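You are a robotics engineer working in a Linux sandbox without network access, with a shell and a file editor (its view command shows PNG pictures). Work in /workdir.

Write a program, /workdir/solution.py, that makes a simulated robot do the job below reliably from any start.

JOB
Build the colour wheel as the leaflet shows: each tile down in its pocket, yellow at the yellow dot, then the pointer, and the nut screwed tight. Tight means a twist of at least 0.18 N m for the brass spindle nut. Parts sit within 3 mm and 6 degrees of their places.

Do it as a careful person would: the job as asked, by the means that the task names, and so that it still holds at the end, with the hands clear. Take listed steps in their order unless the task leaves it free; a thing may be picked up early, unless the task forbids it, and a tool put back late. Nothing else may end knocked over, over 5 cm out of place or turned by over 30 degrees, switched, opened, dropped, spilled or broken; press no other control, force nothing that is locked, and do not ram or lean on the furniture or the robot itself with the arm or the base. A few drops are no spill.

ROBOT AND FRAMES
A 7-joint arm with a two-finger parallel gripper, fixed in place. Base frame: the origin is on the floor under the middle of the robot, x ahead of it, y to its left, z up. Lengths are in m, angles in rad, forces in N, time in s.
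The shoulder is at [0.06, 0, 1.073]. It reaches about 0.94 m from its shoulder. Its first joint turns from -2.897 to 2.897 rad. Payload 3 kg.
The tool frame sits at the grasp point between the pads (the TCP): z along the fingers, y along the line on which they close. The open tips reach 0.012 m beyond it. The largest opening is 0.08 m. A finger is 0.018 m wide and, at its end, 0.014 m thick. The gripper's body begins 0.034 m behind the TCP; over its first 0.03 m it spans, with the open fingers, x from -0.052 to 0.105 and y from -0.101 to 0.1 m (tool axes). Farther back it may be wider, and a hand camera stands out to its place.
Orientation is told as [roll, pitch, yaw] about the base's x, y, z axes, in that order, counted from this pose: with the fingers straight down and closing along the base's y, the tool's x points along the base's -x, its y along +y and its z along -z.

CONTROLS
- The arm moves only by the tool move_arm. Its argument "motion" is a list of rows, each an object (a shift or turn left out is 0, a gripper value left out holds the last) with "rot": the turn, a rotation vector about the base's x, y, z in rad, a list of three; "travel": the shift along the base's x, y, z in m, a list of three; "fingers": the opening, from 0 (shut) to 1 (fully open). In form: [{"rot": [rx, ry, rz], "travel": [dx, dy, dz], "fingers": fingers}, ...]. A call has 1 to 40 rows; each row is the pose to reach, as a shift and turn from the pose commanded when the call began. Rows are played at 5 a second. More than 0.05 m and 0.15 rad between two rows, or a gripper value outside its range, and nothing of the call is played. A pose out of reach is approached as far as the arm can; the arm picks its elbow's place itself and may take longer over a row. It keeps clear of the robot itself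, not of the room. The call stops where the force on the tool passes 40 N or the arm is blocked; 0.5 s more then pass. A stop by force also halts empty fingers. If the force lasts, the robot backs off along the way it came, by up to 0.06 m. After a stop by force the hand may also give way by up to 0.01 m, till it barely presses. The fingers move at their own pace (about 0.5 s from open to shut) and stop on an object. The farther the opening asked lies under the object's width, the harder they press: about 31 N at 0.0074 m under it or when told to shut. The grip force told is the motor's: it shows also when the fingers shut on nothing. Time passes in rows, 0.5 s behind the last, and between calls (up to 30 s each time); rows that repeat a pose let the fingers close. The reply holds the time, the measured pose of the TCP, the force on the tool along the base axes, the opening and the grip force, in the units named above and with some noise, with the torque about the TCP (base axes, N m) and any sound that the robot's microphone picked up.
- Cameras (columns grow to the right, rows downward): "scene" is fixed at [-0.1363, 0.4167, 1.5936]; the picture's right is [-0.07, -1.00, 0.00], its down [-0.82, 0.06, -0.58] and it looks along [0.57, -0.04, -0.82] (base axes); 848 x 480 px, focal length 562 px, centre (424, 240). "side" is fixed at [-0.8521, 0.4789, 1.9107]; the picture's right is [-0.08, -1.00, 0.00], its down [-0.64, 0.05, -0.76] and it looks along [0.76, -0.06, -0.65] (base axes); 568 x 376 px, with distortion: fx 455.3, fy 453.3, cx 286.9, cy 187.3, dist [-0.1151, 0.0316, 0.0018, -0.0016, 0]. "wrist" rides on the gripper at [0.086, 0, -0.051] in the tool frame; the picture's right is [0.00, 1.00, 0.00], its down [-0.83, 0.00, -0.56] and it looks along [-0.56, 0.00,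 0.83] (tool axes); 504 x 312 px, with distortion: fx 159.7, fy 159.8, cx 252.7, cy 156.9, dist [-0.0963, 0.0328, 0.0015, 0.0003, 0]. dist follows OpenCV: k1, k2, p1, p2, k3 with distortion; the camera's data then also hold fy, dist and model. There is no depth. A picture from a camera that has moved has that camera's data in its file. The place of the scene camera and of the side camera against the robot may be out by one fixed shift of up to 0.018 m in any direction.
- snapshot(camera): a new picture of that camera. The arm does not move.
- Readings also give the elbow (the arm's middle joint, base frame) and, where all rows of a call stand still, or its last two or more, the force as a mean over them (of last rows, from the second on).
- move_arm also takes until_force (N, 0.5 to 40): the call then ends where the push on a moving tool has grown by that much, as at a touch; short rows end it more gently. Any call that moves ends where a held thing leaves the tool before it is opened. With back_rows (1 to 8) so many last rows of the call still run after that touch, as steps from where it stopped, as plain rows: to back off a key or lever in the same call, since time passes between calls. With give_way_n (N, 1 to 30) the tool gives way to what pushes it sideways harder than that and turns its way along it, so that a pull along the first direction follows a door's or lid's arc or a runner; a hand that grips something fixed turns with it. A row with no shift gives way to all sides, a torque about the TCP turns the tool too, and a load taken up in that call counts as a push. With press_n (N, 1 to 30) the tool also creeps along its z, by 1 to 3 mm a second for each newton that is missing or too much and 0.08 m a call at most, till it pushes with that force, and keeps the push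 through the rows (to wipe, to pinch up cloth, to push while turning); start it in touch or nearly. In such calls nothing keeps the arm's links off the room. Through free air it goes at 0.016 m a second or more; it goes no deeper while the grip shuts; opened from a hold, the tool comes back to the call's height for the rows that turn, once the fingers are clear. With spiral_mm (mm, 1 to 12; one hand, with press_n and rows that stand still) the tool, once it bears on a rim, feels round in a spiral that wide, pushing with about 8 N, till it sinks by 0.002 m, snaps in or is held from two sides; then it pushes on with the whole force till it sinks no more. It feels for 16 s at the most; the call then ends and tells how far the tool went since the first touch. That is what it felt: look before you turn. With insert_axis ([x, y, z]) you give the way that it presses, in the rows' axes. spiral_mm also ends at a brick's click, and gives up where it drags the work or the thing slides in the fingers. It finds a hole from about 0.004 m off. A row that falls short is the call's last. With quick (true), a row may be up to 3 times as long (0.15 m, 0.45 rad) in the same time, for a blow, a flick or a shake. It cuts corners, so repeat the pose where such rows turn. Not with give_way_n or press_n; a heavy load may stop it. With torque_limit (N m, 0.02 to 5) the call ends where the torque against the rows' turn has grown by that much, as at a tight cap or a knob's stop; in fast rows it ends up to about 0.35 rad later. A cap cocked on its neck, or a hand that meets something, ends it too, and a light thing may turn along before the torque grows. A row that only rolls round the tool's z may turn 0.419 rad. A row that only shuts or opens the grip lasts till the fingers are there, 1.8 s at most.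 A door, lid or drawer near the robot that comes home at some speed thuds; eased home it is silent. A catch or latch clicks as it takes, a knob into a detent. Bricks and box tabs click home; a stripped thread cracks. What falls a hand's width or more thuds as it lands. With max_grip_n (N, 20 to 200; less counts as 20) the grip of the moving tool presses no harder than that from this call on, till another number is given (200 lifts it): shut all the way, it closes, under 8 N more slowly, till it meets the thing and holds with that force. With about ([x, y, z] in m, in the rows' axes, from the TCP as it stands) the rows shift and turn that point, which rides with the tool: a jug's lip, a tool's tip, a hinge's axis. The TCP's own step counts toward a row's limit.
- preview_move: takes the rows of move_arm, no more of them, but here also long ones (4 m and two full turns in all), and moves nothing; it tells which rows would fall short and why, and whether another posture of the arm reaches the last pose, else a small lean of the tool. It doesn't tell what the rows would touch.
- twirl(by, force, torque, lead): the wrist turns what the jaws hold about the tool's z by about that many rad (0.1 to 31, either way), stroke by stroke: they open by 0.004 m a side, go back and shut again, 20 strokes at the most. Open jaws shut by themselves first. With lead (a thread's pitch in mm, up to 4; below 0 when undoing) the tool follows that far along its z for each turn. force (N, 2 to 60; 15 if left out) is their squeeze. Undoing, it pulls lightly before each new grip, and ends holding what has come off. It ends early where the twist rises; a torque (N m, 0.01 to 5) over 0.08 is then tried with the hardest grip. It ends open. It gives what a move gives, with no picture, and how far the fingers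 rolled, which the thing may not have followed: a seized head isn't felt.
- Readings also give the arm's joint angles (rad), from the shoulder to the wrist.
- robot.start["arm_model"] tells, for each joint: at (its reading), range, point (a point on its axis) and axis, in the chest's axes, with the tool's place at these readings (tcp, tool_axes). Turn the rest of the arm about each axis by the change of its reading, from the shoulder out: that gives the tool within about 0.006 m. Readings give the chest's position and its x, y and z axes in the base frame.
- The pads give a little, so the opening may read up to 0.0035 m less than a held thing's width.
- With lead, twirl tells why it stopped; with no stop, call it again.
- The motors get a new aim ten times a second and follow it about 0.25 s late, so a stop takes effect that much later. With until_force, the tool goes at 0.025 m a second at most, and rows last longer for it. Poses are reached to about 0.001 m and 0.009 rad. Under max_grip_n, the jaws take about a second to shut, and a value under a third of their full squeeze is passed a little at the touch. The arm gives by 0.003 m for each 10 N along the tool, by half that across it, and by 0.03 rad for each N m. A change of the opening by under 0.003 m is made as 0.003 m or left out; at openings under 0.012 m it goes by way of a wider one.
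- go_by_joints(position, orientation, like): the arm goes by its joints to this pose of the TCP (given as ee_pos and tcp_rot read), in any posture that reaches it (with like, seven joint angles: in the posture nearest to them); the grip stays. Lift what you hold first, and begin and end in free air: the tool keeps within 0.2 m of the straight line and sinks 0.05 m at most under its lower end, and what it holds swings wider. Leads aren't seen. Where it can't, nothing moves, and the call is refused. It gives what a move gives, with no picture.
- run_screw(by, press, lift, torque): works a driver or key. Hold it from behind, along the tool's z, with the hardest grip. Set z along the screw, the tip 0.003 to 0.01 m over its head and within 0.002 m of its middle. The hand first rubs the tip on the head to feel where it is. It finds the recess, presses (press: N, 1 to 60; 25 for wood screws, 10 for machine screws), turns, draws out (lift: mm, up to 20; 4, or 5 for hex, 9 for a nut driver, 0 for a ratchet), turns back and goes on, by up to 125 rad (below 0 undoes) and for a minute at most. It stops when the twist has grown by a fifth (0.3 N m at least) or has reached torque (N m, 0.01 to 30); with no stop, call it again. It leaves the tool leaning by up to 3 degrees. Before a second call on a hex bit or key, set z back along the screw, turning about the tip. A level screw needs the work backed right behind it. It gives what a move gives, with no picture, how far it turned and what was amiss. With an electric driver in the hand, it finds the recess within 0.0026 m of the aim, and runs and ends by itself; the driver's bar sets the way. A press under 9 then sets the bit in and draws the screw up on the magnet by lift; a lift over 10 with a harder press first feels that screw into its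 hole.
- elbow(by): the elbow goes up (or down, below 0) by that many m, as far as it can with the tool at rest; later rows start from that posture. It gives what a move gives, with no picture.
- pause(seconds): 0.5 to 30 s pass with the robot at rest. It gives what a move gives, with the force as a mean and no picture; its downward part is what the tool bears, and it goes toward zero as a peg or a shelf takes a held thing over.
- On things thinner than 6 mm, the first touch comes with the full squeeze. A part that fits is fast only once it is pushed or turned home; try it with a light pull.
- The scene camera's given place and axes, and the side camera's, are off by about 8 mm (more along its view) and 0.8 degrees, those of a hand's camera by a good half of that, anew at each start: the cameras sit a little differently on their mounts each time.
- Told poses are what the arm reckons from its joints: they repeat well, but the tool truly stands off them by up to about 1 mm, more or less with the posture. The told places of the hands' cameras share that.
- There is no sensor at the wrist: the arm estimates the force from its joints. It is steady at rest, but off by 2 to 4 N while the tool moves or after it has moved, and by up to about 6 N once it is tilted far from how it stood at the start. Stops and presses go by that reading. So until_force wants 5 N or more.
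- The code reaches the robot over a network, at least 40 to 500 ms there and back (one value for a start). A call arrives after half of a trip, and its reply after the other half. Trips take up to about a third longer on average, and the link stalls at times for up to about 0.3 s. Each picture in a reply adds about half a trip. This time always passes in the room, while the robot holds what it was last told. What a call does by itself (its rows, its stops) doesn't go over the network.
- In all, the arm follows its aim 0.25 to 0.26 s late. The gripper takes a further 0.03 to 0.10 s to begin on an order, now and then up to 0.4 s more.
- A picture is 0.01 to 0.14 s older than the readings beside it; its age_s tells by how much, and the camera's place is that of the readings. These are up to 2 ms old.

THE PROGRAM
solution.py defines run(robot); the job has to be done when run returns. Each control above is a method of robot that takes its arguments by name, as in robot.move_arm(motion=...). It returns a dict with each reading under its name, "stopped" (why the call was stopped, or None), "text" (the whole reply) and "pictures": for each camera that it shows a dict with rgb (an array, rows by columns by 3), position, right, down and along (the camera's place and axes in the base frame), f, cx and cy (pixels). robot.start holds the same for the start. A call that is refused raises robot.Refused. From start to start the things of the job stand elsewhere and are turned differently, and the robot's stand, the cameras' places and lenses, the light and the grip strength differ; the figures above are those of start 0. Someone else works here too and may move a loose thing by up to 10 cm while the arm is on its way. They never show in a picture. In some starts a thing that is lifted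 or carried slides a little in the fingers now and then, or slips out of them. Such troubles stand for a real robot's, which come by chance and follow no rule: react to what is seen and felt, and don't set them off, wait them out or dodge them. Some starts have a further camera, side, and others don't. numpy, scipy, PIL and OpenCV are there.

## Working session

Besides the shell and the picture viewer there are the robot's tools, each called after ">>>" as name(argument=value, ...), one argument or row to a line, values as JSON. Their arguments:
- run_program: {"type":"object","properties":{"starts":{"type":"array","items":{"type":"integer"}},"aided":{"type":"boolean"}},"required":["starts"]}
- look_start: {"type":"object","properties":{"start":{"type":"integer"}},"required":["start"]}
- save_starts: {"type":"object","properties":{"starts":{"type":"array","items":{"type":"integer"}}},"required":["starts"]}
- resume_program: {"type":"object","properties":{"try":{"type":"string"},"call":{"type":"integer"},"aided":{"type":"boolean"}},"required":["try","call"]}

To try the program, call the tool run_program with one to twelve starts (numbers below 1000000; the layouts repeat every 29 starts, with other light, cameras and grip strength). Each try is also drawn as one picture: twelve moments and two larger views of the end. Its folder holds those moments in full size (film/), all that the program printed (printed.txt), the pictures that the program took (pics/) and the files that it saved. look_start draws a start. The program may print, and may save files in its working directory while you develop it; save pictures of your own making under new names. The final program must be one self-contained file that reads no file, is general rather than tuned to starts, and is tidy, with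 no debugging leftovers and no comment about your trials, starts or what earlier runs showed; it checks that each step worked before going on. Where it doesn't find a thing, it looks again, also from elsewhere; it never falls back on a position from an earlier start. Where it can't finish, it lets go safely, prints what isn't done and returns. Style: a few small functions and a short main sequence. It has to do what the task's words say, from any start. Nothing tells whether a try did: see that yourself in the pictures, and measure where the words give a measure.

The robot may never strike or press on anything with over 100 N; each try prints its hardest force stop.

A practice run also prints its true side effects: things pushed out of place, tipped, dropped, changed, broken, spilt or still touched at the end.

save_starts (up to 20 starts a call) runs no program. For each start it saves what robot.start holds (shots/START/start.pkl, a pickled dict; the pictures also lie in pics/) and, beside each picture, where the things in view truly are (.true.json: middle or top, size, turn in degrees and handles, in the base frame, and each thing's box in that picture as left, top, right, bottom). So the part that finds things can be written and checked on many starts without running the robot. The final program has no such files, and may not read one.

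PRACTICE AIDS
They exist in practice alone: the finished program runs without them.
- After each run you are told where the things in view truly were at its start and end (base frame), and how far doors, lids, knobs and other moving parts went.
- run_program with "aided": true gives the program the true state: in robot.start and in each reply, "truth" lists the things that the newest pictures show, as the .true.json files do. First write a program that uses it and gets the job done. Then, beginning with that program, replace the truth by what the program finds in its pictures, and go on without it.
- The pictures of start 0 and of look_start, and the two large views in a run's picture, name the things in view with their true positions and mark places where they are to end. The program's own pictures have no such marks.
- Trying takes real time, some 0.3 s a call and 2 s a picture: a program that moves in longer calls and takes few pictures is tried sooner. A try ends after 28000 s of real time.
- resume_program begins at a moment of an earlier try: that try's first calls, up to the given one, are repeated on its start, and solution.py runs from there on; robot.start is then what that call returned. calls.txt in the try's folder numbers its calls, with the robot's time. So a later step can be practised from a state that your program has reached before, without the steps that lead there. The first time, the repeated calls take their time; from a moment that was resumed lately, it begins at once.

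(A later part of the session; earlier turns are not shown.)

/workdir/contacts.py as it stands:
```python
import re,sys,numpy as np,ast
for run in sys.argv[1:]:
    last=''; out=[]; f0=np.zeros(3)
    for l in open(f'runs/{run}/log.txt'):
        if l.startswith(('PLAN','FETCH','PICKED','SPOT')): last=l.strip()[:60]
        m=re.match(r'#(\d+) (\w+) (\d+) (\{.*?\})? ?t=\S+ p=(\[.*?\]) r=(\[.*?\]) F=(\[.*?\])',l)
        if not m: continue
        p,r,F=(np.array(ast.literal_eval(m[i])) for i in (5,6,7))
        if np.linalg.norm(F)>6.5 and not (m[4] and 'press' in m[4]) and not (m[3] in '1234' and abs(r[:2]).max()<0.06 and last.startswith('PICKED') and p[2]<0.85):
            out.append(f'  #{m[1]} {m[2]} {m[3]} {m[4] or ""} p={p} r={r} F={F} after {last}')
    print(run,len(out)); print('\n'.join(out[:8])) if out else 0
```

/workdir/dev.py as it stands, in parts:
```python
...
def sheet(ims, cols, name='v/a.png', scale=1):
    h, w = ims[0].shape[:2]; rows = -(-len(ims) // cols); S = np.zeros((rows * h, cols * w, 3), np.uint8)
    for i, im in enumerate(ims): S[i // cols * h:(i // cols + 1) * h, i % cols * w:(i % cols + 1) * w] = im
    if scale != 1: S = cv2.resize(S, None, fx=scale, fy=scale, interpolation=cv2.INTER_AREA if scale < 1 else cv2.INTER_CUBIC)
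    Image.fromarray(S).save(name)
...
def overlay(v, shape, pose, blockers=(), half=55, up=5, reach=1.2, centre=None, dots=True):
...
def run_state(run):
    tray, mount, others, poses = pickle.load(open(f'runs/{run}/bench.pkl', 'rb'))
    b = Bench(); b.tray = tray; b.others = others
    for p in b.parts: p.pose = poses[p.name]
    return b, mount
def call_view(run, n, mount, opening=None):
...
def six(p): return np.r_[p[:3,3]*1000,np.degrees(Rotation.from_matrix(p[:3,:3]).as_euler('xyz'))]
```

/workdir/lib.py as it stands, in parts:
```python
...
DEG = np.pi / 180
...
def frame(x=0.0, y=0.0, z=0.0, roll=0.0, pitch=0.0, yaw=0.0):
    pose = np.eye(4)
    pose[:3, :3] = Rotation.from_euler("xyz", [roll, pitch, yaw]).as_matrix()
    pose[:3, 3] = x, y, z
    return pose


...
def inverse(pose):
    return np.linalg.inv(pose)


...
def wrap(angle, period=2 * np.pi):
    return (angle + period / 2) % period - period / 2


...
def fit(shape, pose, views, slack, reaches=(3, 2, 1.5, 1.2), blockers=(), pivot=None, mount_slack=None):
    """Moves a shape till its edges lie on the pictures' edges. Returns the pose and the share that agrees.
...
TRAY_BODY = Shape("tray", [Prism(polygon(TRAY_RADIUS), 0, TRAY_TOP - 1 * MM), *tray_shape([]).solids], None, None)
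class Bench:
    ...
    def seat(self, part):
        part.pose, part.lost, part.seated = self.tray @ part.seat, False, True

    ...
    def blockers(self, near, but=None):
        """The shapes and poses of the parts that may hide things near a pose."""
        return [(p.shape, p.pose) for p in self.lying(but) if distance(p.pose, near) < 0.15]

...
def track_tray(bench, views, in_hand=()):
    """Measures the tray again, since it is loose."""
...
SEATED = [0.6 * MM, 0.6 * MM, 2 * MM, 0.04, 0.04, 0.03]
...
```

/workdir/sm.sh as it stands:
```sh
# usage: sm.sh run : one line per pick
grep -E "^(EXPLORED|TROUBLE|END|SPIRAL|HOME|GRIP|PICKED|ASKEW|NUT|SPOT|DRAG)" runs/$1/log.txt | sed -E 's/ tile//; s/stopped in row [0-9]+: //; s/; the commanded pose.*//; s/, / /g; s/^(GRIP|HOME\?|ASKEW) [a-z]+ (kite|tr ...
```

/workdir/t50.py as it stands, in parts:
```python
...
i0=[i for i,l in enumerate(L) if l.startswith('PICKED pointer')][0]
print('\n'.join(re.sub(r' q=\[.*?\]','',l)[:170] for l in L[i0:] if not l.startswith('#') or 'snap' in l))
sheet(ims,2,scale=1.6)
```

View /workdir/v/a.png

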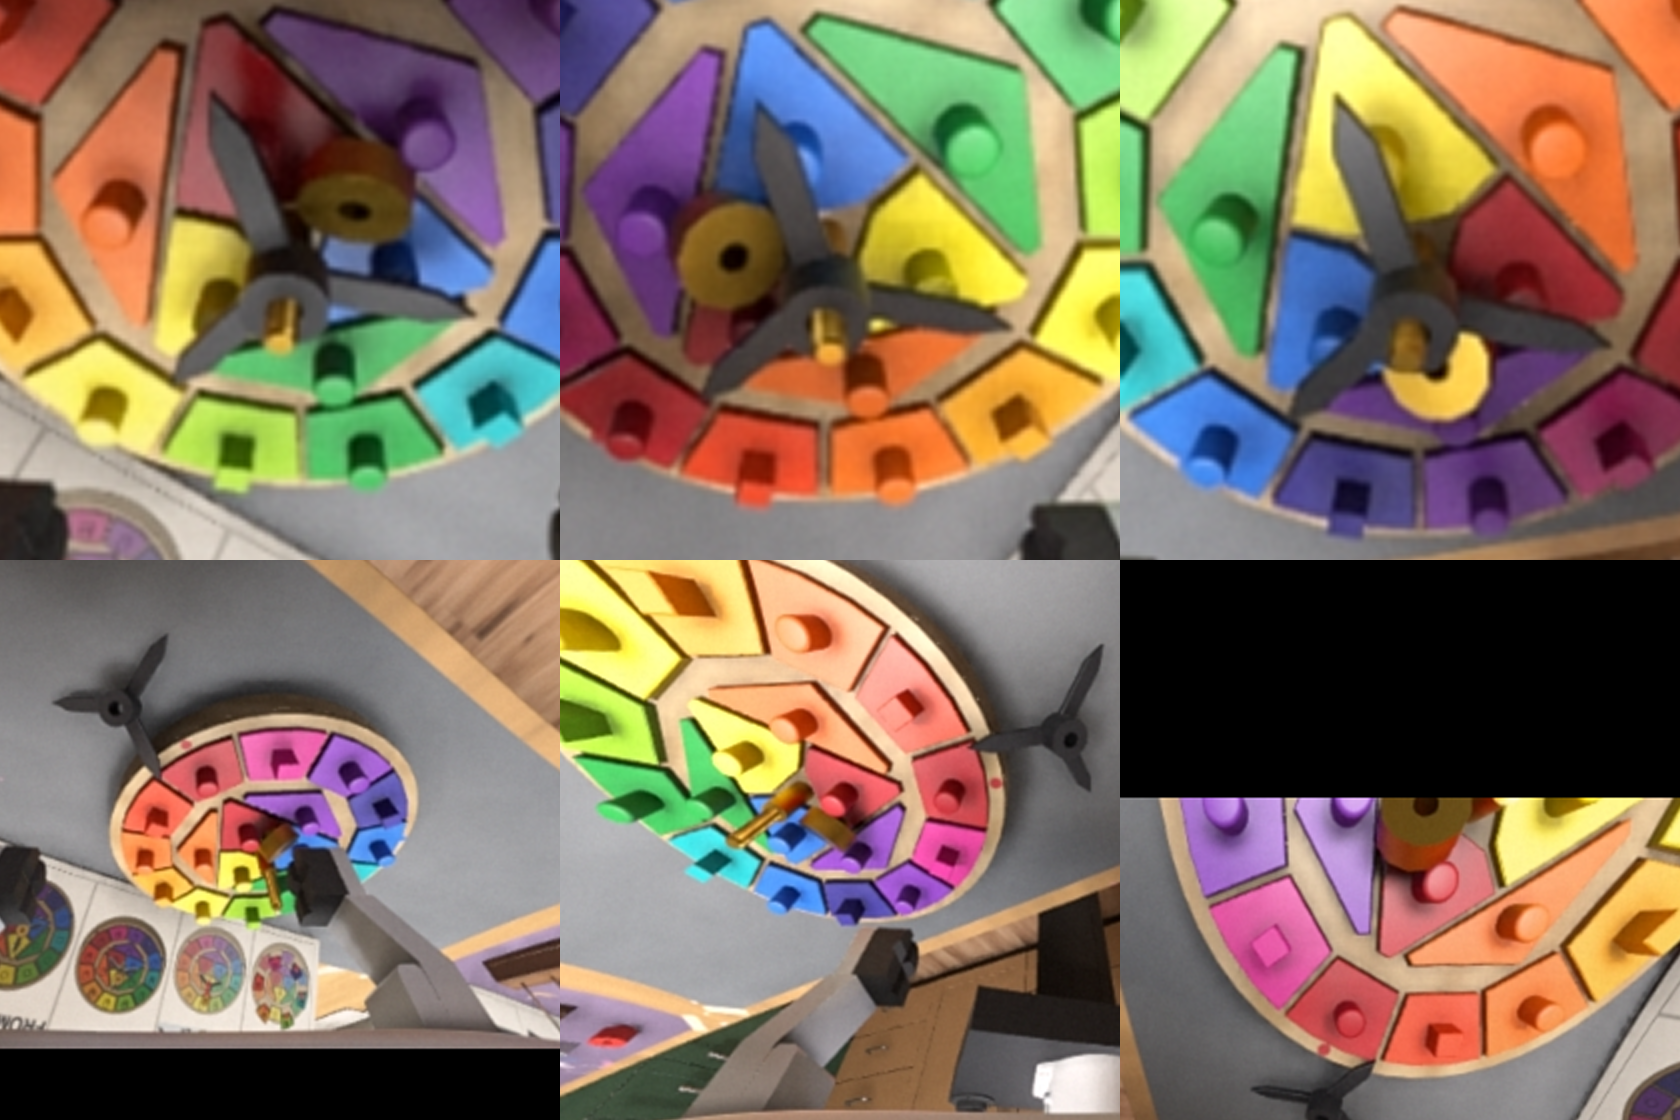

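```bash
cd /workdir && for r in 18 20 21 23; do echo "== $r"; sh sm.sh 019_start$r 3000 | grep -E "TROUBLE|ASKEW|END|HOME. N" | sed -E 's/(\| HOME\? Y [^|]*){4,}/| ..Y.. /g' | cut -c1-700; done; grep -H "fit tray" runs/019_start18/log.txt | awk -F'd=' '{print $2}' | tr -d '[],' | awk '{ if ($1*$1+$2*$2>2.2 || $6*$6>0.25) print NR, $0 }'; python3 contacts.py $(ls runs | grep -E '^019') | grep -v "move_arm 13" | cut -c1-220
```

```text
== 18
PICKED magenta ring [180.0 0.0] 0 w=0.0113 | GRIP 0.75 [-0.5 -0.4 -0.8] [0.0 -0.4 -0.3] | HOME? Y 0.90 [0.0 1.1 0.6] [1.2 -0.3 0.1] | TROUBLE the vermilion ring has moved | 
PICKED nut [60.0 0.0] 0 w=0.0281 | GRIP nut 0.86 [0.7 -0.2 0.2] [0.0 -0.1 -0.2] | NUT twist 0.10 z=0.8307 | NUT twist 0.01 z=0.8286 | NUT twist 0.17 z=0.8284 | NUT twist 0.31 z=0.8281 | HOME? nut Y 0.95 [-0.0 -0.0 -0.5] [-0.0 -0.3 -1.0] | END real 637s cpu 81s | 
== 20
PICKED magenta ring [180.0 0.0] 0 w=0.0114 | GRIP 0.79 [0.6 -1.2 -1.1] [0.0 0.2 -1.1] | SPIRAL ok | HOME? Y 0.86 [0.4 0.9 0.5] [1.2 -0.9 -0.5] | TROUBLE the arm did not get there (the held thing left the tool | 
PICKED nut [30.0 0.0] 0 w=0.0294 | GRIP nut 0.88 [0.8 0.5 0.5] [-0.0 -0.2 -0.5] | NUT twist 0.03 z=0.8310 | NUT twist -0.03 z=0.8280 | NUT twist 0.31 z=0.8276 | HOME? nut Y 0.76 [0.1 -0.1 -0.5] [-0.4 0.1 0.4] | END real 602s cpu 85s | 
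== 21
PICKED red kite [20.0 0.0] 0 w=0.0122 | GRIP 0.86 [-0.5 0.3 -0.0] [0.0 -0.5 -1.2] | TROUBLE the red kite has shifted in the fingers | SPOT [678.7 -211.5 740.3] [0.0 0.0 -130.7] 1.8s | 
PICKED green triangle [350.0 0.0] 0 w=0.0125 | GRIP 0.87 [1.3 0.1 1.3] [-0.0 -0.1 0.4] | SPIRAL ok | HOME? Y 0.87 [0.5 -0.2 -0.7] [-0.0 1.7 0.3] | TROUBLE the arm did not get there (the held thing left the tool | 
PICKED green ring [330.0 0.0] 0 w=0.0125 | TROUBLE the arm did not get there (the held thing left the tool | 
PICKED magenta ring [180.0 0.0] 0 w=0.0112 | GRIP 0.66 [1.1 0.0 -0.5] [-0.0 0.4 0.7] | HOME? N 0.59 [0.6 -0.1 1.3] [-1.1 -0.0 0.6] | TROUBLE the magenta ring does not seem to sit right | HOME? Y 0.80 [0.2 0.2 0.3] [-1.1 -0.2 0.8] | 
PICKED nut [0.0 0.0] 0 w=0.029 | GRIP nut 0.80 [0.2 -0.2 0.0] [0.0 0.1 -1.0] | NUT twist 0.17 z=0.8303 | NUT twist -0.06 z=0.8276 | NUT twist 0.31 z=0.8272 | HOME? nut Y 0.86 [0.1 0.0 -0.1] [-0.1 -0.3 0.5] | END real 739s cpu 110s | 
== 23
PICKED indigo ring [180.0 0.0] 0 w=0.0111 | GRIP 0.53 [-1.7 0.1 -1.3] [0.0 -0.0 -0.4] | SPIRAL ok | HOME? N 0.78 [-0.2 0.7 3.4] [-2.1 -0.7 0.7] | TROUBLE the indigo ring does not seem to sit right | HOME? Y 0.61 [1.3 0.1 1.1] [0.9 -3.3 -0.6] | 
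PICKED amber ring [0.0 0.0] 0 w=0.0111 | GRIP 0.86 [0.4 -1.0 -0.5] [0.0 -1.1 0.1] | ..Y.. | HOME? N 0.50 [0.5 0.4 2.4] [0.9 -1.1 -0.6] | HOME? Y 0.86 [0.4 -0.3 0.4] [-0.5 0.7 -0.1] | HOME? Y 0.89 [0.2 0.4 1.0] [-0.2 -0.3 0.3] | HOME? N 0.58 [1.5 0.3 1.8] [-1.3 -4.1 -0.5] | ASKEW [-85.0 48.3 26.8] [-1.4 -11.9 151.3] 19s | 
PICKED nut [60.0 0.0] 0 w=0.0273 | GRIP nut 0.94 [0.2 0.6 -0.3] [-0.0 -0.2 1.6] | NUT twist 0.06 z=0.8302 | NUT twist -0.03 z=0.8279 | NUT twist 0.31 z=0.8277 | HOME? nut Y 0.87 [0.0 -0.1 -0.1] [0.2 -0.5 0.6] | END real 744s cpu 117s | 
1 2.3 3.1 0.4 0.0 0.0 -0.0
33 -1.9 -1.0 -0.1 0.0 0.0 -0.1
019_start17 1
  #393 move_arm 1  p=[0.5142 0.3398 0.7994] r=[0.038 0.105 1.271] F=[-8.5  3.  11.8] after FETCH nut r=0.547 (0, -20, -0.028) 26.0s
019_start18 0
019_start19 0
019_start20 0
019_start21 0
019_start22 0
019_start23 0
019_start45 0
```

```bash
cd /workdir && cat > t55.py <<'E'
from dev import *
import re
for run in sys.argv[1:]:
    L=open(f'runs/{run}/log.txt').read().split('\n')
    if not any(l.startswith('HOME? nut Y') for l in L): continue
    b,m=run_state(run); b.height=b.tray[2,3]
    for p in b.parts: b.seat(p)
    ns=[int(l.split()[0][1:]) for l in L if 'snap wrist' in l][-3:]
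    vs=[call_view(run,n,m) for n in ns]
    for _ in range(2): track_tray(b,vs)
    P=b.parts[-2]; seat=b.tray@P.seat
    r=max((fit(P.shape,seat@frame(yaw=d*DEG),vs,SEATED,blockers=b.blockers(seat,P)+[(TRAY_BODY,b.tray)]) for d in range(-20,21,4)),key=lambda r:r[1])
    pre=[l for l in L if l.startswith('HOME? pointer')][-1]
    seen=[l for l in L if l.startswith('  seen ring')][0]
    hs=sorted((wrap(float(h),360),float(s)) for q,h,s in re.findall(r'q=(\S+) h(\d+) s([\d.]+)',seen) if float(q)>0.45 and -15<wrap(float(h),360)<30)
    print(run,six(inverse(seat)@r[0]).round(1),round(r[1],2),'| before',pre[14:],'|',hs,flush=True)
E
(python3 t55.py $(ls runs | grep -E '^01[79]') > o1.txt 2>&1 &); python3 t55.py $(ls runs | grep -E '^01[68]'); sleep 5; cat o1.txt
```

```text
016_start2 [ 0.3 -0.4 -0.5 -0.1 -0.3 -3.8] 0.78 | before Y 0.79 [0.1, -0.4, 0.2] [0.4, 0.5, 0.5] | [(7.0, 0.63), (22.0, 0.66)]
016_start4 [ 0.7 -0.1 -0.   0.2 -0.4 -1.7] 0.71 | before Y 0.75 [0.5, -0.0, -0.6] [-0.3, 0.8, 1.0] | [(1.0, 0.67), (9.0, 0.63), (25.0, 0.69)]
016_start6 [ 0.5  0.4 -0.2  0.  -0.1 -1. ] 0.74 | before Y 0.78 [-0.1, 0.1, 0.6] [0.5, 0.2, 1.1] | [(0.0, 0.67), (11.0, 0.57), (26.0, 0.62)]
016_start7 [-0.4  0.5  0.3 -0.2 -0.2 -1.6] 0.7 | before Y 0.65 [0.1, 0.0, 0.7] [0.2, 1.0, -0.4] | [(-5.0, 0.71), (7.0, 0.66), (21.0, 0.69)]
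016_start8 [-0.4  0.4  0.2 -0.3 -0.  -0.3] 0.71 | before Y 0.72 [-0.1, 0.1, 0.2] [0.7, -0.8, -0.4] | [(-1.0, 0.69), (8.0, 0.56), (22.0, 0.63)]
018_start0 [-0.1  0.2  1.3  0.9 -0.1 20.4] 0.45 | before Y 0.83 [0.2, 0.1, 0.2] [0.0, 0.5, 2.3] | [(-3.0, 0.59), (11.0, 0.51), (27.0, 0.57)]
018_start10 [-0.5 -0.4  0.4  0.1 -0.4 -0.1] 0.63 | before Y 0.75 [0.1, -0.1, -1.0] [0.0, 0.6, 0.2] | [(1.0, 0.65), (8.0, 0.59), (24.0, 0.7)]
018_start12 [ 0.5 -0.4  0.3  0.4 -0.4 -0.6] 0.74 | before Y 0.79 [-0.3, -0.8, 0.6] [-0.6, 0.5, -0.6] | [(-1.0, 0.65), (10.0, 0.62), (24.0, 0.67)]
018_start13 [-0.5  0.5  0.5 -0.2 -0.2 -0.4] 0.68 | before Y 0.75 [0.0, 0.1, 0.5] [-0.3, -0.4, -0.1] | [(1.0, 0.68), (10.0, 0.59), (20.0, 0.62)]
018_start14 [-0.1  0.7 -0.2  0.1 -0.4  0.3] 0.69 | before Y 0.79 [-0.3, 0.7, -0.2] [0.4, 0.1, 0.4] | [(-1.0, 0.68), (9.0, 0.59), (23.0, 0.72)]
018_start15 [ 0.3  0.6  0.1 -0.  -0.2  0.4] 0.72 | before Y 0.74 [0.2, 0.7, 0.1] [0.2, 0.0, 0.4] | [(-7.0, 0.67), (8.0, 0.55), (25.0, 0.63)]
018_start16 [-0.3  0.5 -0.2  0.3 -0.5  0.4] 0.62 | before Y 0.69 [-0.3, 0.2, 0.2] [-0.2, -0.2, 0.1] | [(-1.0, 0.64), (9.0, 0.6), (24.0, 0.67)]
018_start5 [ 0.3 -0.1 -0.4  0.5 -0.4 -0.1] 0.69 | before Y 0.77 [0.1, 0.1, 0.1] [0.1, -0.2, -0.3] | [(7.0, 0.56), (24.0, 0.61)]
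017_start1 [-0.6 -0.   0.1  0.1 -0.1  0.8] 0.69 | before Y 0.72 [-0.6, 0.1, -0.5] [-0.3, -1.1, -0.7] | [(0.0, 0.68), (9.0, 0.61), (25.0, 0.65)]
017_start11 [-0.3 -0.8 -0.1  0.4 -0.2 -0.1] 0.72 | before Y 0.66 [0.1, -0.7, -0.9] [0.4, -0.2, 0.2] | [(-4.0, 0.63), (8.0, 0.51), (26.0, 0.61)]
017_start26 [ 0.4  0.1 -0.1  0.2 -0.1 -0. ] 0.71 | before Y 0.73 [-0.1, 0.1, 0.4] [0.3, 0.0, 0.8] | [(7.0, 0.61), (8.0, 0.61), (22.0, 0.7)]
017_start3 [-0.5  0.1  0.2  0.3 -0.1 -1.1] 0.7 | before Y 0.80 [-0.2, -0.0, 0.0] [0.3, 0.7, 0.0] | [(0.0, 0.65), (10.0, 0.64), (23.0, 0.69)]
017_start9 [-0.1  0.2  0.8  1.3 -1.3 16.3] 0.44 | before Y 0.84 [0.1, -0.2, 0.4] [-0.0, 0.5, 0.6] | [(-5.0, 0.64), (10.0, 0.52), (25.0, 0.6)]
019_start18 [ 0.5 -0.3 -0.1  0.4 -0.1 -3.8] 0.71 | before Y 0.83 [0.2, -0.2, 0.4] [0.4, 0.2, 0.4] | [(-1.0, 0.67), (7.0, 0.61), (23.0, 0.64)]
019_start19 [ 0.4  0.1  0.   0.1 -0.2 -0.2] 0.73 | before Y 0.81 [0.4, 0.0, 0.3] [0.4, 0.6, 0.0] | [(-3.0, 0.67), (9.0, 0.59), (24.0, 0.63)]
019_start20 [ 0.4  0.1 -0.2 -0.   0.1 -0.2] 0.69 | before Y 0.82 [0.1, 0.4, 0.1] [0.1, 0.3, -0.1] | [(2.0, 0.7), (11.0, 0.64), (25.0, 0.7)]
019_start21 [ 0.5  0.2  0.4  0.1 -0.2  0.9] 0.69 | before Y 0.84 [0.5, 0.0, 0.0] [-0.5, 0.8, -0.4] | [(-2.0, 0.67), (10.0, 0.62), (25.0, 0.69)]
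019_start22 [-0.  -0.1  0.5  0.1  0.1  1.4] 0.7 | before Y 0.67 [0.5, -0.2, -0.1] [-0.3, -0.3, 0.0] | [(-2.0, 0.64), (7.0, 0.56), (26.0, 0.65)]
019_start23 [ 0.5  0.4  1.8  1.7 -2.1 15.3] 0.42 | before Y 0.78 [-0.1, -0.3, 0.5] [0.5, 0.3, 0.2] | [(-1.0, 0.72), (9.0, 0.64), (24.0, 0.71)]
019_start45 [ 0.6  0.3 -0.   0.1 -0.   0.6] 0.75 | before Y 0.77 [0.2, -0.1, 0.7] [-0.6, 0.5, -0.0] | [(-5.0, 0.64), (8.0, 0.55), (25.0, 0.62)]
```

```bash
cd /workdir && cat > t56.py <<'E'
from dev import *
import re
ims=[]
for run in sys.argv[1:]:
    L=open(f'runs/{run}/log.txt').read().split('\n')
    b,m=run_state(run); b.height=b.tray[2,3]
    ns=[int(l.split()[0][1:]) for l in L if 'snap wrist' in l]
    P=b.parts[-2]
    for n in (ns[-4],ns[-1]):
        v=call_view(run,n,m); ims.append(overlay(v,P.shape,b.tray@P.seat,half=70,up=3))
    i=[i for i,l in enumerate(L) if l.startswith('GRIP nut')][-1]
    print(run); print('\n'.join(re.sub(r' q=\[.*?\]','',l)[:190] for l in L[i:i+22] if l.startswith(('#','SP'))))
sheet(ims,4)
E
rm -f v/a.png; python3 t56.py 018_start0 017_start9 019_start23 019_start18
```

```text
018_start0
#416 move_arm 1  t=656.1 p=[0.469, 0.3299, 0.8644] r=[0.002, 0.003, 1.882] F=[-0.3, 0.6, -0.6] Tz=0.12 w=0.0274  
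#417 move_arm 2  t=657.1 p=[0.469, 0.3307, 0.8425] r=[0.002, 0.003, 1.882] F=[-0.6, 0.1, 0.4] Tz=0.1 w=0.0274  
#418 move_arm 5  t=658.7 p=[0.4688, 0.3305, 0.8388] r=[0.002, 0.003, 1.882] F=[-3.1, -3.0, 13.5] Tz=0.05 w=0.0274  
SPIRAL stopped in row 5: it sank and bears again, or is held from two sides; the commanded pose is now the measured one
#419 move_arm 5 {'press_n': 8, 'spiral_mm': 3} t=665.7 p=[0.4677, 0.3279, 0.8352] r=[-0.007, -0.009, 1.883] F=[-0.3, 0.6, 0.9] Tz=0.13 w=0.0274 STOP stopped in row 5: it sank and bears again
#420 twirl 0 {'by': 25, 'lead': 1.25, 'torque': 0.31} t=728.2 p=[0.4685, 0.3277, 0.8303] r=[0.007, 0.002, -1.801] F=[0.1, 0.1, 0.8] Tz=0.08 w=0.0426  {'fingers rolled': 19.373, 'strokes': 7}
#421 move_arm 1  t=729.2 p=[0.4681, 0.3279, 0.8303] r=[0.005, 0.002, -1.801] F=[-0.1, 0.8, 0.9] Tz=0.12 w=0.0274  
#422 move_arm 20 {'torque_limit': 0.31} t=733.8 p=[0.468, 0.3279, 0.8302] r=[0.005, 0.002, -2.0] F=[1.0, -1.0, 0.0] Tz=0.17 w=0.0274  
#423 move_arm 1  t=734.8 p=[0.468, 0.328, 0.8302] r=[0.005, 0.002, -2.0] F=[0.3, -0.5, -0.6] Tz=0.15 w=0.0422  
#424 twirl 0 {'by': 25, 'lead': 1.25, 'torque': 0.31} t=795.0 p=[0.4681, 0.3258, 0.8264] r=[-0.005, -0.007, -1.831] F=[-0.8, 0.4, -1.2] Tz=0.05 w=0.0426  {'fingers rolled': 15.533, 'strokes'
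#425 move_arm 1  t=796.0 p=[0.4679, 0.3259, 0.8264] r=[-0.004, -0.007, -1.831] F=[-0.1, 0.6, -1.1] Tz=0.05 w=0.0274  
#426 move_arm 20 {'torque_limit': 0.31} t=800.6 p=[0.4678, 0.326, 0.8263] r=[-0.005, -0.007, -2.032] F=[1.5, -0.6, 0.8] Tz=0.05 w=0.0274  
#427 move_arm 1  t=801.6 p=[0.4678, 0.326, 0.8262] r=[-0.005, -0.007, -2.032] F=[0.3, 0.3, 0.1] Tz=0.06 w=0.0422  
#428 twirl 0 {'by': 25, 'lead': 1.25, 'torque': 0.31} t=825.9 p=[0.4679, 0.3253, 0.8259] r=[-0.007, 0.002, -0.834] F=[0.1, 0.3, -1.3] Tz=0.11 w=0.0429 STOP the twist at the wrist rose to the
#429 move_arm 1  t=826.9 p=[0.4679, 0.3254, 0.8259] r=[-0.005, 0.001, -0.831] F=[0.7, 0.3, -1.4] Tz=0.2 w=0.0277  
#430 move_arm 20 {'torque_limit': 0.31} t=828.1 p=[0.4679, 0.3253, 0.8259] r=[-0.004, 0.0, -0.829] F=[0.0, 0.7, 0.6] Tz=0.22 w=0.0274 STOP stopped in row 4: the torque grew by the amount ask
#431 move_arm 1  t=829.1 p=[0.4679, 0.3253, 0.8259] r=[-0.004, 0.0, -0.829] F=[0.0, 1.2, 0.6] Tz=0.1 w=0.0426  
017_start9
#421 move_arm 1  t=713.7 p=[0.4387, 0.3618, 0.8639] r=[0.005, 0.002, 1.849] F=[0.7, -0.5, -2.0] Tz=0.05 w=0.0291  
#422 move_arm 2  t=714.8 p=[0.4389, 0.3618, 0.8414] r=[0.005, 0.002, 1.849] F=[0.6, 0.2, -1.5] Tz=0.06 w=0.0291  
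#423 move_arm 5  t=716.5 p=[0.4384, 0.361, 0.8343] r=[0.007, 0.003, 1.848] F=[-3.3, -3.5, 3.5] Tz=0.1 w=0.0291  
#424 twirl 0 {'by': 25, 'lead': 1.25, 'torque': 0.31} t=782.6 p=[0.4383, 0.3602, 0.8315] r=[-0.014, -0.002, -1.644] F=[0.3, 0.1, -0.1] Tz=0.1 w=0.0454  {'fingers rolled': 19.199, 'strokes': 
#425 move_arm 1  t=783.7 p=[0.4385, 0.3602, 0.8316] r=[-0.012, -0.002, -1.644] F=[1.0, 0.5, -0.1] Tz=0.09 w=0.0291  
#426 move_arm 20 {'torque_limit': 0.31} t=788.4 p=[0.4386, 0.3602, 0.8315] r=[-0.012, -0.007, -1.84] F=[0.1, 0.0, -0.6] Tz=0.0 w=0.0291  
#427 move_arm 1  t=789.5 p=[0.4386, 0.3602, 0.8315] r=[-0.012, -0.007, -1.84] F=[-0.1, 0.2, -1.0] Tz=0.02 w=0.0451  
#428 twirl 0 {'by': 25, 'lead': 1.25, 'torque': 0.31} t=853.1 p=[0.4379, 0.3608, 0.8284] r=[-0.012, -0.003, -1.679] F=[0.0, -1.0, -1.1] Tz=0.1 w=0.0454  {'fingers rolled': 15.533, 'strokes':
#429 move_arm 1  t=854.9 p=[0.438, 0.3608, 0.8284] r=[-0.012, -0.003, -1.679] F=[0.5, -1.1, -1.0] Tz=0.08 w=0.0291  
#430 move_arm 20 {'torque_limit': 0.31} t=859.6 p=[0.4382, 0.3607, 0.8284] r=[-0.012, -0.002, -1.871] F=[2.8, -0.9, -0.6] Tz=0.02 w=0.0291  
#431 move_arm 1  t=860.7 p=[0.438, 0.3606, 0.8282] r=[-0.012, -0.002, -1.871] F=[1.0, -0.5, -0.4] Tz=0.01 w=0.0451  
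#432 twirl 0 {'by': 25, 'lead': 1.25, 'torque': 0.31} t=923.8 p=[0.4385, 0.3592, 0.8277] r=[-0.007, 0.005, 0.093] F=[-0.1, -1.0, -0.2] Tz=0.05 w=0.0462  {'fingers rolled': 7.156, 'strokes': 
#433 move_arm 1  t=924.9 p=[0.4384, 0.3593, 0.8277] r=[-0.005, 0.006, 0.092] F=[0.6, 0.3, 0.0] Tz=0.08 w=0.0288  
#434 move_arm 20 {'torque_limit': 0.31} t=926.2 p=[0.4384, 0.3593, 0.8277] r=[-0.005, 0.006, 0.09] F=[0.1, -0.9, 0.6] Tz=0.01 w=0.0288 STOP stopped in row 3: the torque grew by the amount as
#435 move_arm 1  t=927.3 p=[0.4384, 0.3593, 0.8277] r=[-0.005, 0.006, 0.09] F=[0.5, -0.8, -0.1] Tz=0.04 w=0.0459  
#436 move_arm 1  t=928.4 p=[0.4384, 0.3593, 0.8277] r=[-0.005, 0.006, 0.09] F=[0.4, -0.8, 0.0] Tz=0.04 w=0.056  
#437 move_arm 3  t=929.7 p=[0.4381, 0.3588, 0.8679] r=[-0.005, 0.006, 0.09] F=[0.1, -0.2, 0.5] Tz=0.01 w=0.056  
019_start23
#457 move_arm 1  t=795.8 p=[0.577, 0.2937, 0.8641] r=[0.004, 0.007, 1.873] F=[-1.3, -1.5, -0.4] Tz=-0.09 w=0.0273  
#458 move_arm 2  t=796.9 p=[0.5775, 0.2936, 0.8413] r=[0.004, 0.007, 1.871] F=[0.8, 0.0, 0.2] Tz=0.03 w=0.0273  
#459 move_arm 5  t=798.6 p=[0.5773, 0.293, 0.8343] r=[0.004, 0.007, 1.871] F=[-2.6, -2.1, 4.4] Tz=0.13 w=0.0273  
#460 twirl 0 {'by': 25, 'lead': 1.25, 'torque': 0.31} t=861.9 p=[0.5773, 0.2926, 0.8303] r=[-0.01, 0.004, -1.805] F=[-1.0, 0.7, 0.4] Tz=-0.09 w=0.0424  {'fingers rolled': 19.373, 'strokes': 
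#461 move_arm 1 {'until_force': 8} t=862.8 p=[0.5771, 0.2929, 0.8302] r=[-0.012, 0.005, -1.805] F=[-1.7, 0.1, -0.2] Tz=0.03 w=0.0424  
#462 move_arm 1  t=863.9 p=[0.5773, 0.2926, 0.8303] r=[-0.012, 0.004, -1.805] F=[-1.6, 0.9, -0.6] Tz=0.0 w=0.0273  
#463 move_arm 20 {'torque_limit': 0.31} t=868.6 p=[0.5773, 0.2926, 0.8302] r=[-0.01, 0.004, -1.997] F=[-1.1, -0.2, 0.6] Tz=0.06 w=0.0273  
#464 move_arm 1  t=869.7 p=[0.5772, 0.2926, 0.8302] r=[-0.01, 0.004, -2.005] F=[0.0, -0.2, 1.0] Tz=-0.09 w=0.0422  
#465 twirl 0 {'by': 25, 'lead': 1.25, 'torque': 0.31} t=932.3 p=[0.5772, 0.2927, 0.8279] r=[-0.009, 0.005, -1.836] F=[0.5, 1.0, -0.2] Tz=0.02 w=0.0424  {'fingers rolled': 15.533, 'strokes': 
#466 move_arm 1 {'until_force': 8} t=933.2 p=[0.5772, 0.2928, 0.8279] r=[-0.009, 0.005, -1.836] F=[0.6, 1.0, -0.3] Tz=0.03 w=0.0424  
#467 move_arm 1  t=934.3 p=[0.5772, 0.2927, 0.8279] r=[-0.009, 0.005, -1.836] F=[0.7, 1.0, -0.1] Tz=0.05 w=0.0273  
#468 move_arm 20 {'torque_limit': 0.31} t=939.0 p=[0.5771, 0.2927, 0.8278] r=[-0.009, 0.005, -2.032] F=[-2.0, -1.2, 0.3] Tz=0.02 w=0.0273  
#469 move_arm 1  t=940.1 p=[0.5772, 0.2927, 0.8279] r=[-0.009, 0.005, -2.032] F=[-1.1, -0.3, -1.0] Tz=-0.01 w=0.0422  
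#470 twirl 0 {'by': 25, 'lead': 1.25, 'torque': 0.31} t=965.3 p=[0.5774, 0.2924, 0.8277] r=[0.002, 0.011, -0.883] F=[-1.3, -1.0, -0.3] Tz=-0.07 w=0.0428 STOP the twist at the wrist rose to t
#471 move_arm 1 {'until_force': 8} t=966.2 p=[0.5774, 0.2924, 0.8277] r=[0.002, 0.011, -0.883] F=[-1.3, -1.0, -0.4] Tz=-0.08 w=0.0428  
#472 move_arm 1  t=967.8 p=[0.5775, 0.2924, 0.8277] r=[0.0, 0.011, -0.875] F=[-2.8, -1.5, 0.6] Tz=0.12 w=0.0273  
#473 move_arm 20 {'torque_limit': 0.31} t=969.5 p=[0.5773, 0.2923, 0.8277] r=[0.0, 0.01, -0.886] F=[-2.2, 0.8, 0.2] Tz=0.23 w=0.0273 STOP stopped in row 4: the torque grew by the amount aske
#474 move_arm 1  t=970.6 p=[0.5773, 0.2923, 0.8277] r=[0.0, 0.01, -0.894] F=[-1.2, 0.2, -0.4] Tz=-0.07 w=0.0422  
019_start18
#385 move_arm 1  t=650.6 p=[0.4726, 0.3303, 0.865] r=[0.002, -0.002, 1.822] F=[0.8, 0.4, 0.2] Tz=-0.11 w=0.0281  
#386 move_arm 2  t=651.7 p=[0.4726, 0.3305, 0.8424] r=[0.002, -0.002, 1.822] F=[-0.3, 0.7, -0.4] Tz=-0.26 w=0.0281  
#387 move_arm 5  t=653.5 p=[0.4726, 0.3301, 0.8349] r=[0.002, -0.002, 1.822] F=[-1.5, -0.7, 1.6] Tz=0.03 w=0.0274  
#388 twirl 0 {'by': 25, 'lead': 1.25, 'torque': 0.31} t=716.4 p=[0.4729, 0.3281, 0.8326] r=[-0.007, 0.002, -1.681] F=[0.4, 1.1, 0.1] Tz=-0.16 w=0.0426  {'fingers rolled': 19.199, 'strokes': 
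#389 move_arm 1 {'until_force': 8} t=717.4 p=[0.4728, 0.3282, 0.8308] r=[-0.007, 0.002, -1.681] F=[0.6, 1.5, -0.3] Tz=-0.05 w=0.0426  
#390 move_arm 1  t=718.5 p=[0.4728, 0.3282, 0.8307] r=[-0.007, 0.002, -1.681] F=[0.2, 1.2, 0.1] Tz=-0.18 w=0.0271  
#391 move_arm 20 {'torque_limit': 0.31} t=725.7 p=[0.4728, 0.3283, 0.8307] r=[-0.007, 0.002, -1.885] F=[1.8, -1.0, 0.0] Tz=-0.08 w=0.0271  
#392 move_arm 1  t=726.8 p=[0.4728, 0.3283, 0.8307] r=[-0.007, 0.002, -1.885] F=[1.7, -0.7, 0.0] Tz=-0.08 w=0.0421  
#393 twirl 0 {'by': 25, 'lead': 1.25, 'torque': 0.31} t=787.2 p=[0.4729, 0.328, 0.8286] r=[0.003, 0.014, -1.725] F=[0.8, 0.8, 1.0] Tz=-0.06 w=0.0426  {'fingers rolled': 15.533, 'strokes': 6}
#394 move_arm 1 {'until_force': 8} t=788.2 p=[0.4729, 0.328, 0.8287] r=[0.003, 0.014, -1.725] F=[0.7, 0.8, 1.0] Tz=-0.05 w=0.0426  
#395 move_arm 1  t=789.3 p=[0.4728, 0.328, 0.8287] r=[0.003, 0.014, -1.725] F=[0.4, 0.5, 1.1] Tz=-0.06 w=0.0271  
#396 move_arm 20 {'torque_limit': 0.31} t=794.5 p=[0.4728, 0.328, 0.8286] r=[0.004, 0.014, -1.923] F=[0.5, -0.6, 0.7] Tz=-0.05 w=0.0271  
#397 move_arm 1  t=795.6 p=[0.4729, 0.328, 0.8286] r=[0.004, 0.016, -1.923] F=[-0.2, -0.3, 0.7] Tz=-0.04 w=0.0421  
#398 twirl 0 {'by': 25, 'lead': 1.25, 'torque': 0.31} t=820.4 p=[0.4722, 0.328, 0.8283] r=[0.005, 0.005, -0.901] F=[0.8, 1.0, 1.1] Tz=0.06 w=0.0428 STOP the twist at the wrist rose to the to
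#399 move_arm 1 {'until_force': 8} t=821.3 p=[0.4722, 0.328, 0.8283] r=[0.005, 0.005, -0.901] F=[0.8, 0.9, 1.1] Tz=0.05 w=0.0428  
#400 move_arm 1  t=823.2 p=[0.4722, 0.3281, 0.8283] r=[0.004, 0.005, -0.895] F=[-0.5, 0.0, 2.3] Tz=0.17 w=0.0274  
#401 move_arm 20 {'torque_limit': 0.31} t=830.3 p=[0.4717, 0.3281, 0.8282] r=[0.005, 0.007, -1.085] F=[1.9, 0.3, 0.6] Tz=0.34 w=0.0274  
#402 move_arm 1  t=831.5 p=[0.472, 0.328, 0.8284] r=[0.003, 0.007, -1.105] F=[0.9, 0.4, 0.5] Tz=-0.17 w=0.0423  
```

```bash
cd /workdir; ls; ls v; wc -l src/*.py; cat t56.py
```

```text
cal0.npy
cal1.npy
cal_0.pkl
cal_21.pkl
cal_22.pkl
cal_26.pkl
contacts.py
dev.py
ed.py
edge.py
exp1.py
exp2.py
exp3.py
exp_head.py
final.py
frames.pkl
geo.py
lg.sh
lib.py
mk.sh
o1.txt
o2.txt
pics
room21.pkl
runs
sheet.py
shots
sm.sh
solution.py
src
start0
t1.py
t10.py
t11.py
t12.py
t13.py
t14.py
t15.py
t16.py
t17.py
t18.py
t19.py
t2.py
t20.py
t21.py
t22.py
t23.py
t24.py
t25.py
t26.py
t27.py
t28.py
t29.py
t3.py
t30.py
t31.py
t32.py
t33.py
t4.py
t40.py
t41.py
t42.py
t43.py
t44.py
t45.py
t46.py
t47.py
t48.py
t49.py
t5.py
t50.py
t51.py
t52.py
t53.py
t54.py
t55.py
t56.py
t6.py
t7.py
t8.py
t9.py
v
a.png
sheet0.png
sheet1.png
sheet2.png
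sheet3.png
sheet4.png
w0.png
w1.png
w2.png
  237 src/a_geometry.py
  252 src/b_vision.py
  187 src/c_arm.py
  261 src/d_bench.py
  143 src/e_plan.py
  269 src/f_work.py
   69 src/z_debug.py
 1418 total
from dev import *
import re
ims=[]
for run in sys.argv[1:]:
    L=open(f'runs/{run}/log.txt').read().split('\n')
    b,m=run_state(run); b.height=b.tray[2,3]
    ns=[int(l.split()[0][1:]) for l in L if 'snap wrist' in l]
    P=b.parts[-2]
    for n in (ns[-4],ns[-1]):
        v=call_view(run,n,m); ims.append(overlay(v,P.shape,b.tray@P.seat,half=70,up=3))
    i=[i for i,l in enumerate(L) if l.startswith('GRIP nut')][-1]
    print(run); print('\n'.join(re.sub(r' q=\[.*?\]','',l)[:190] for l in L[i:i+22] if l.startswith(('#','SP'))))
sheet(ims,4)
```

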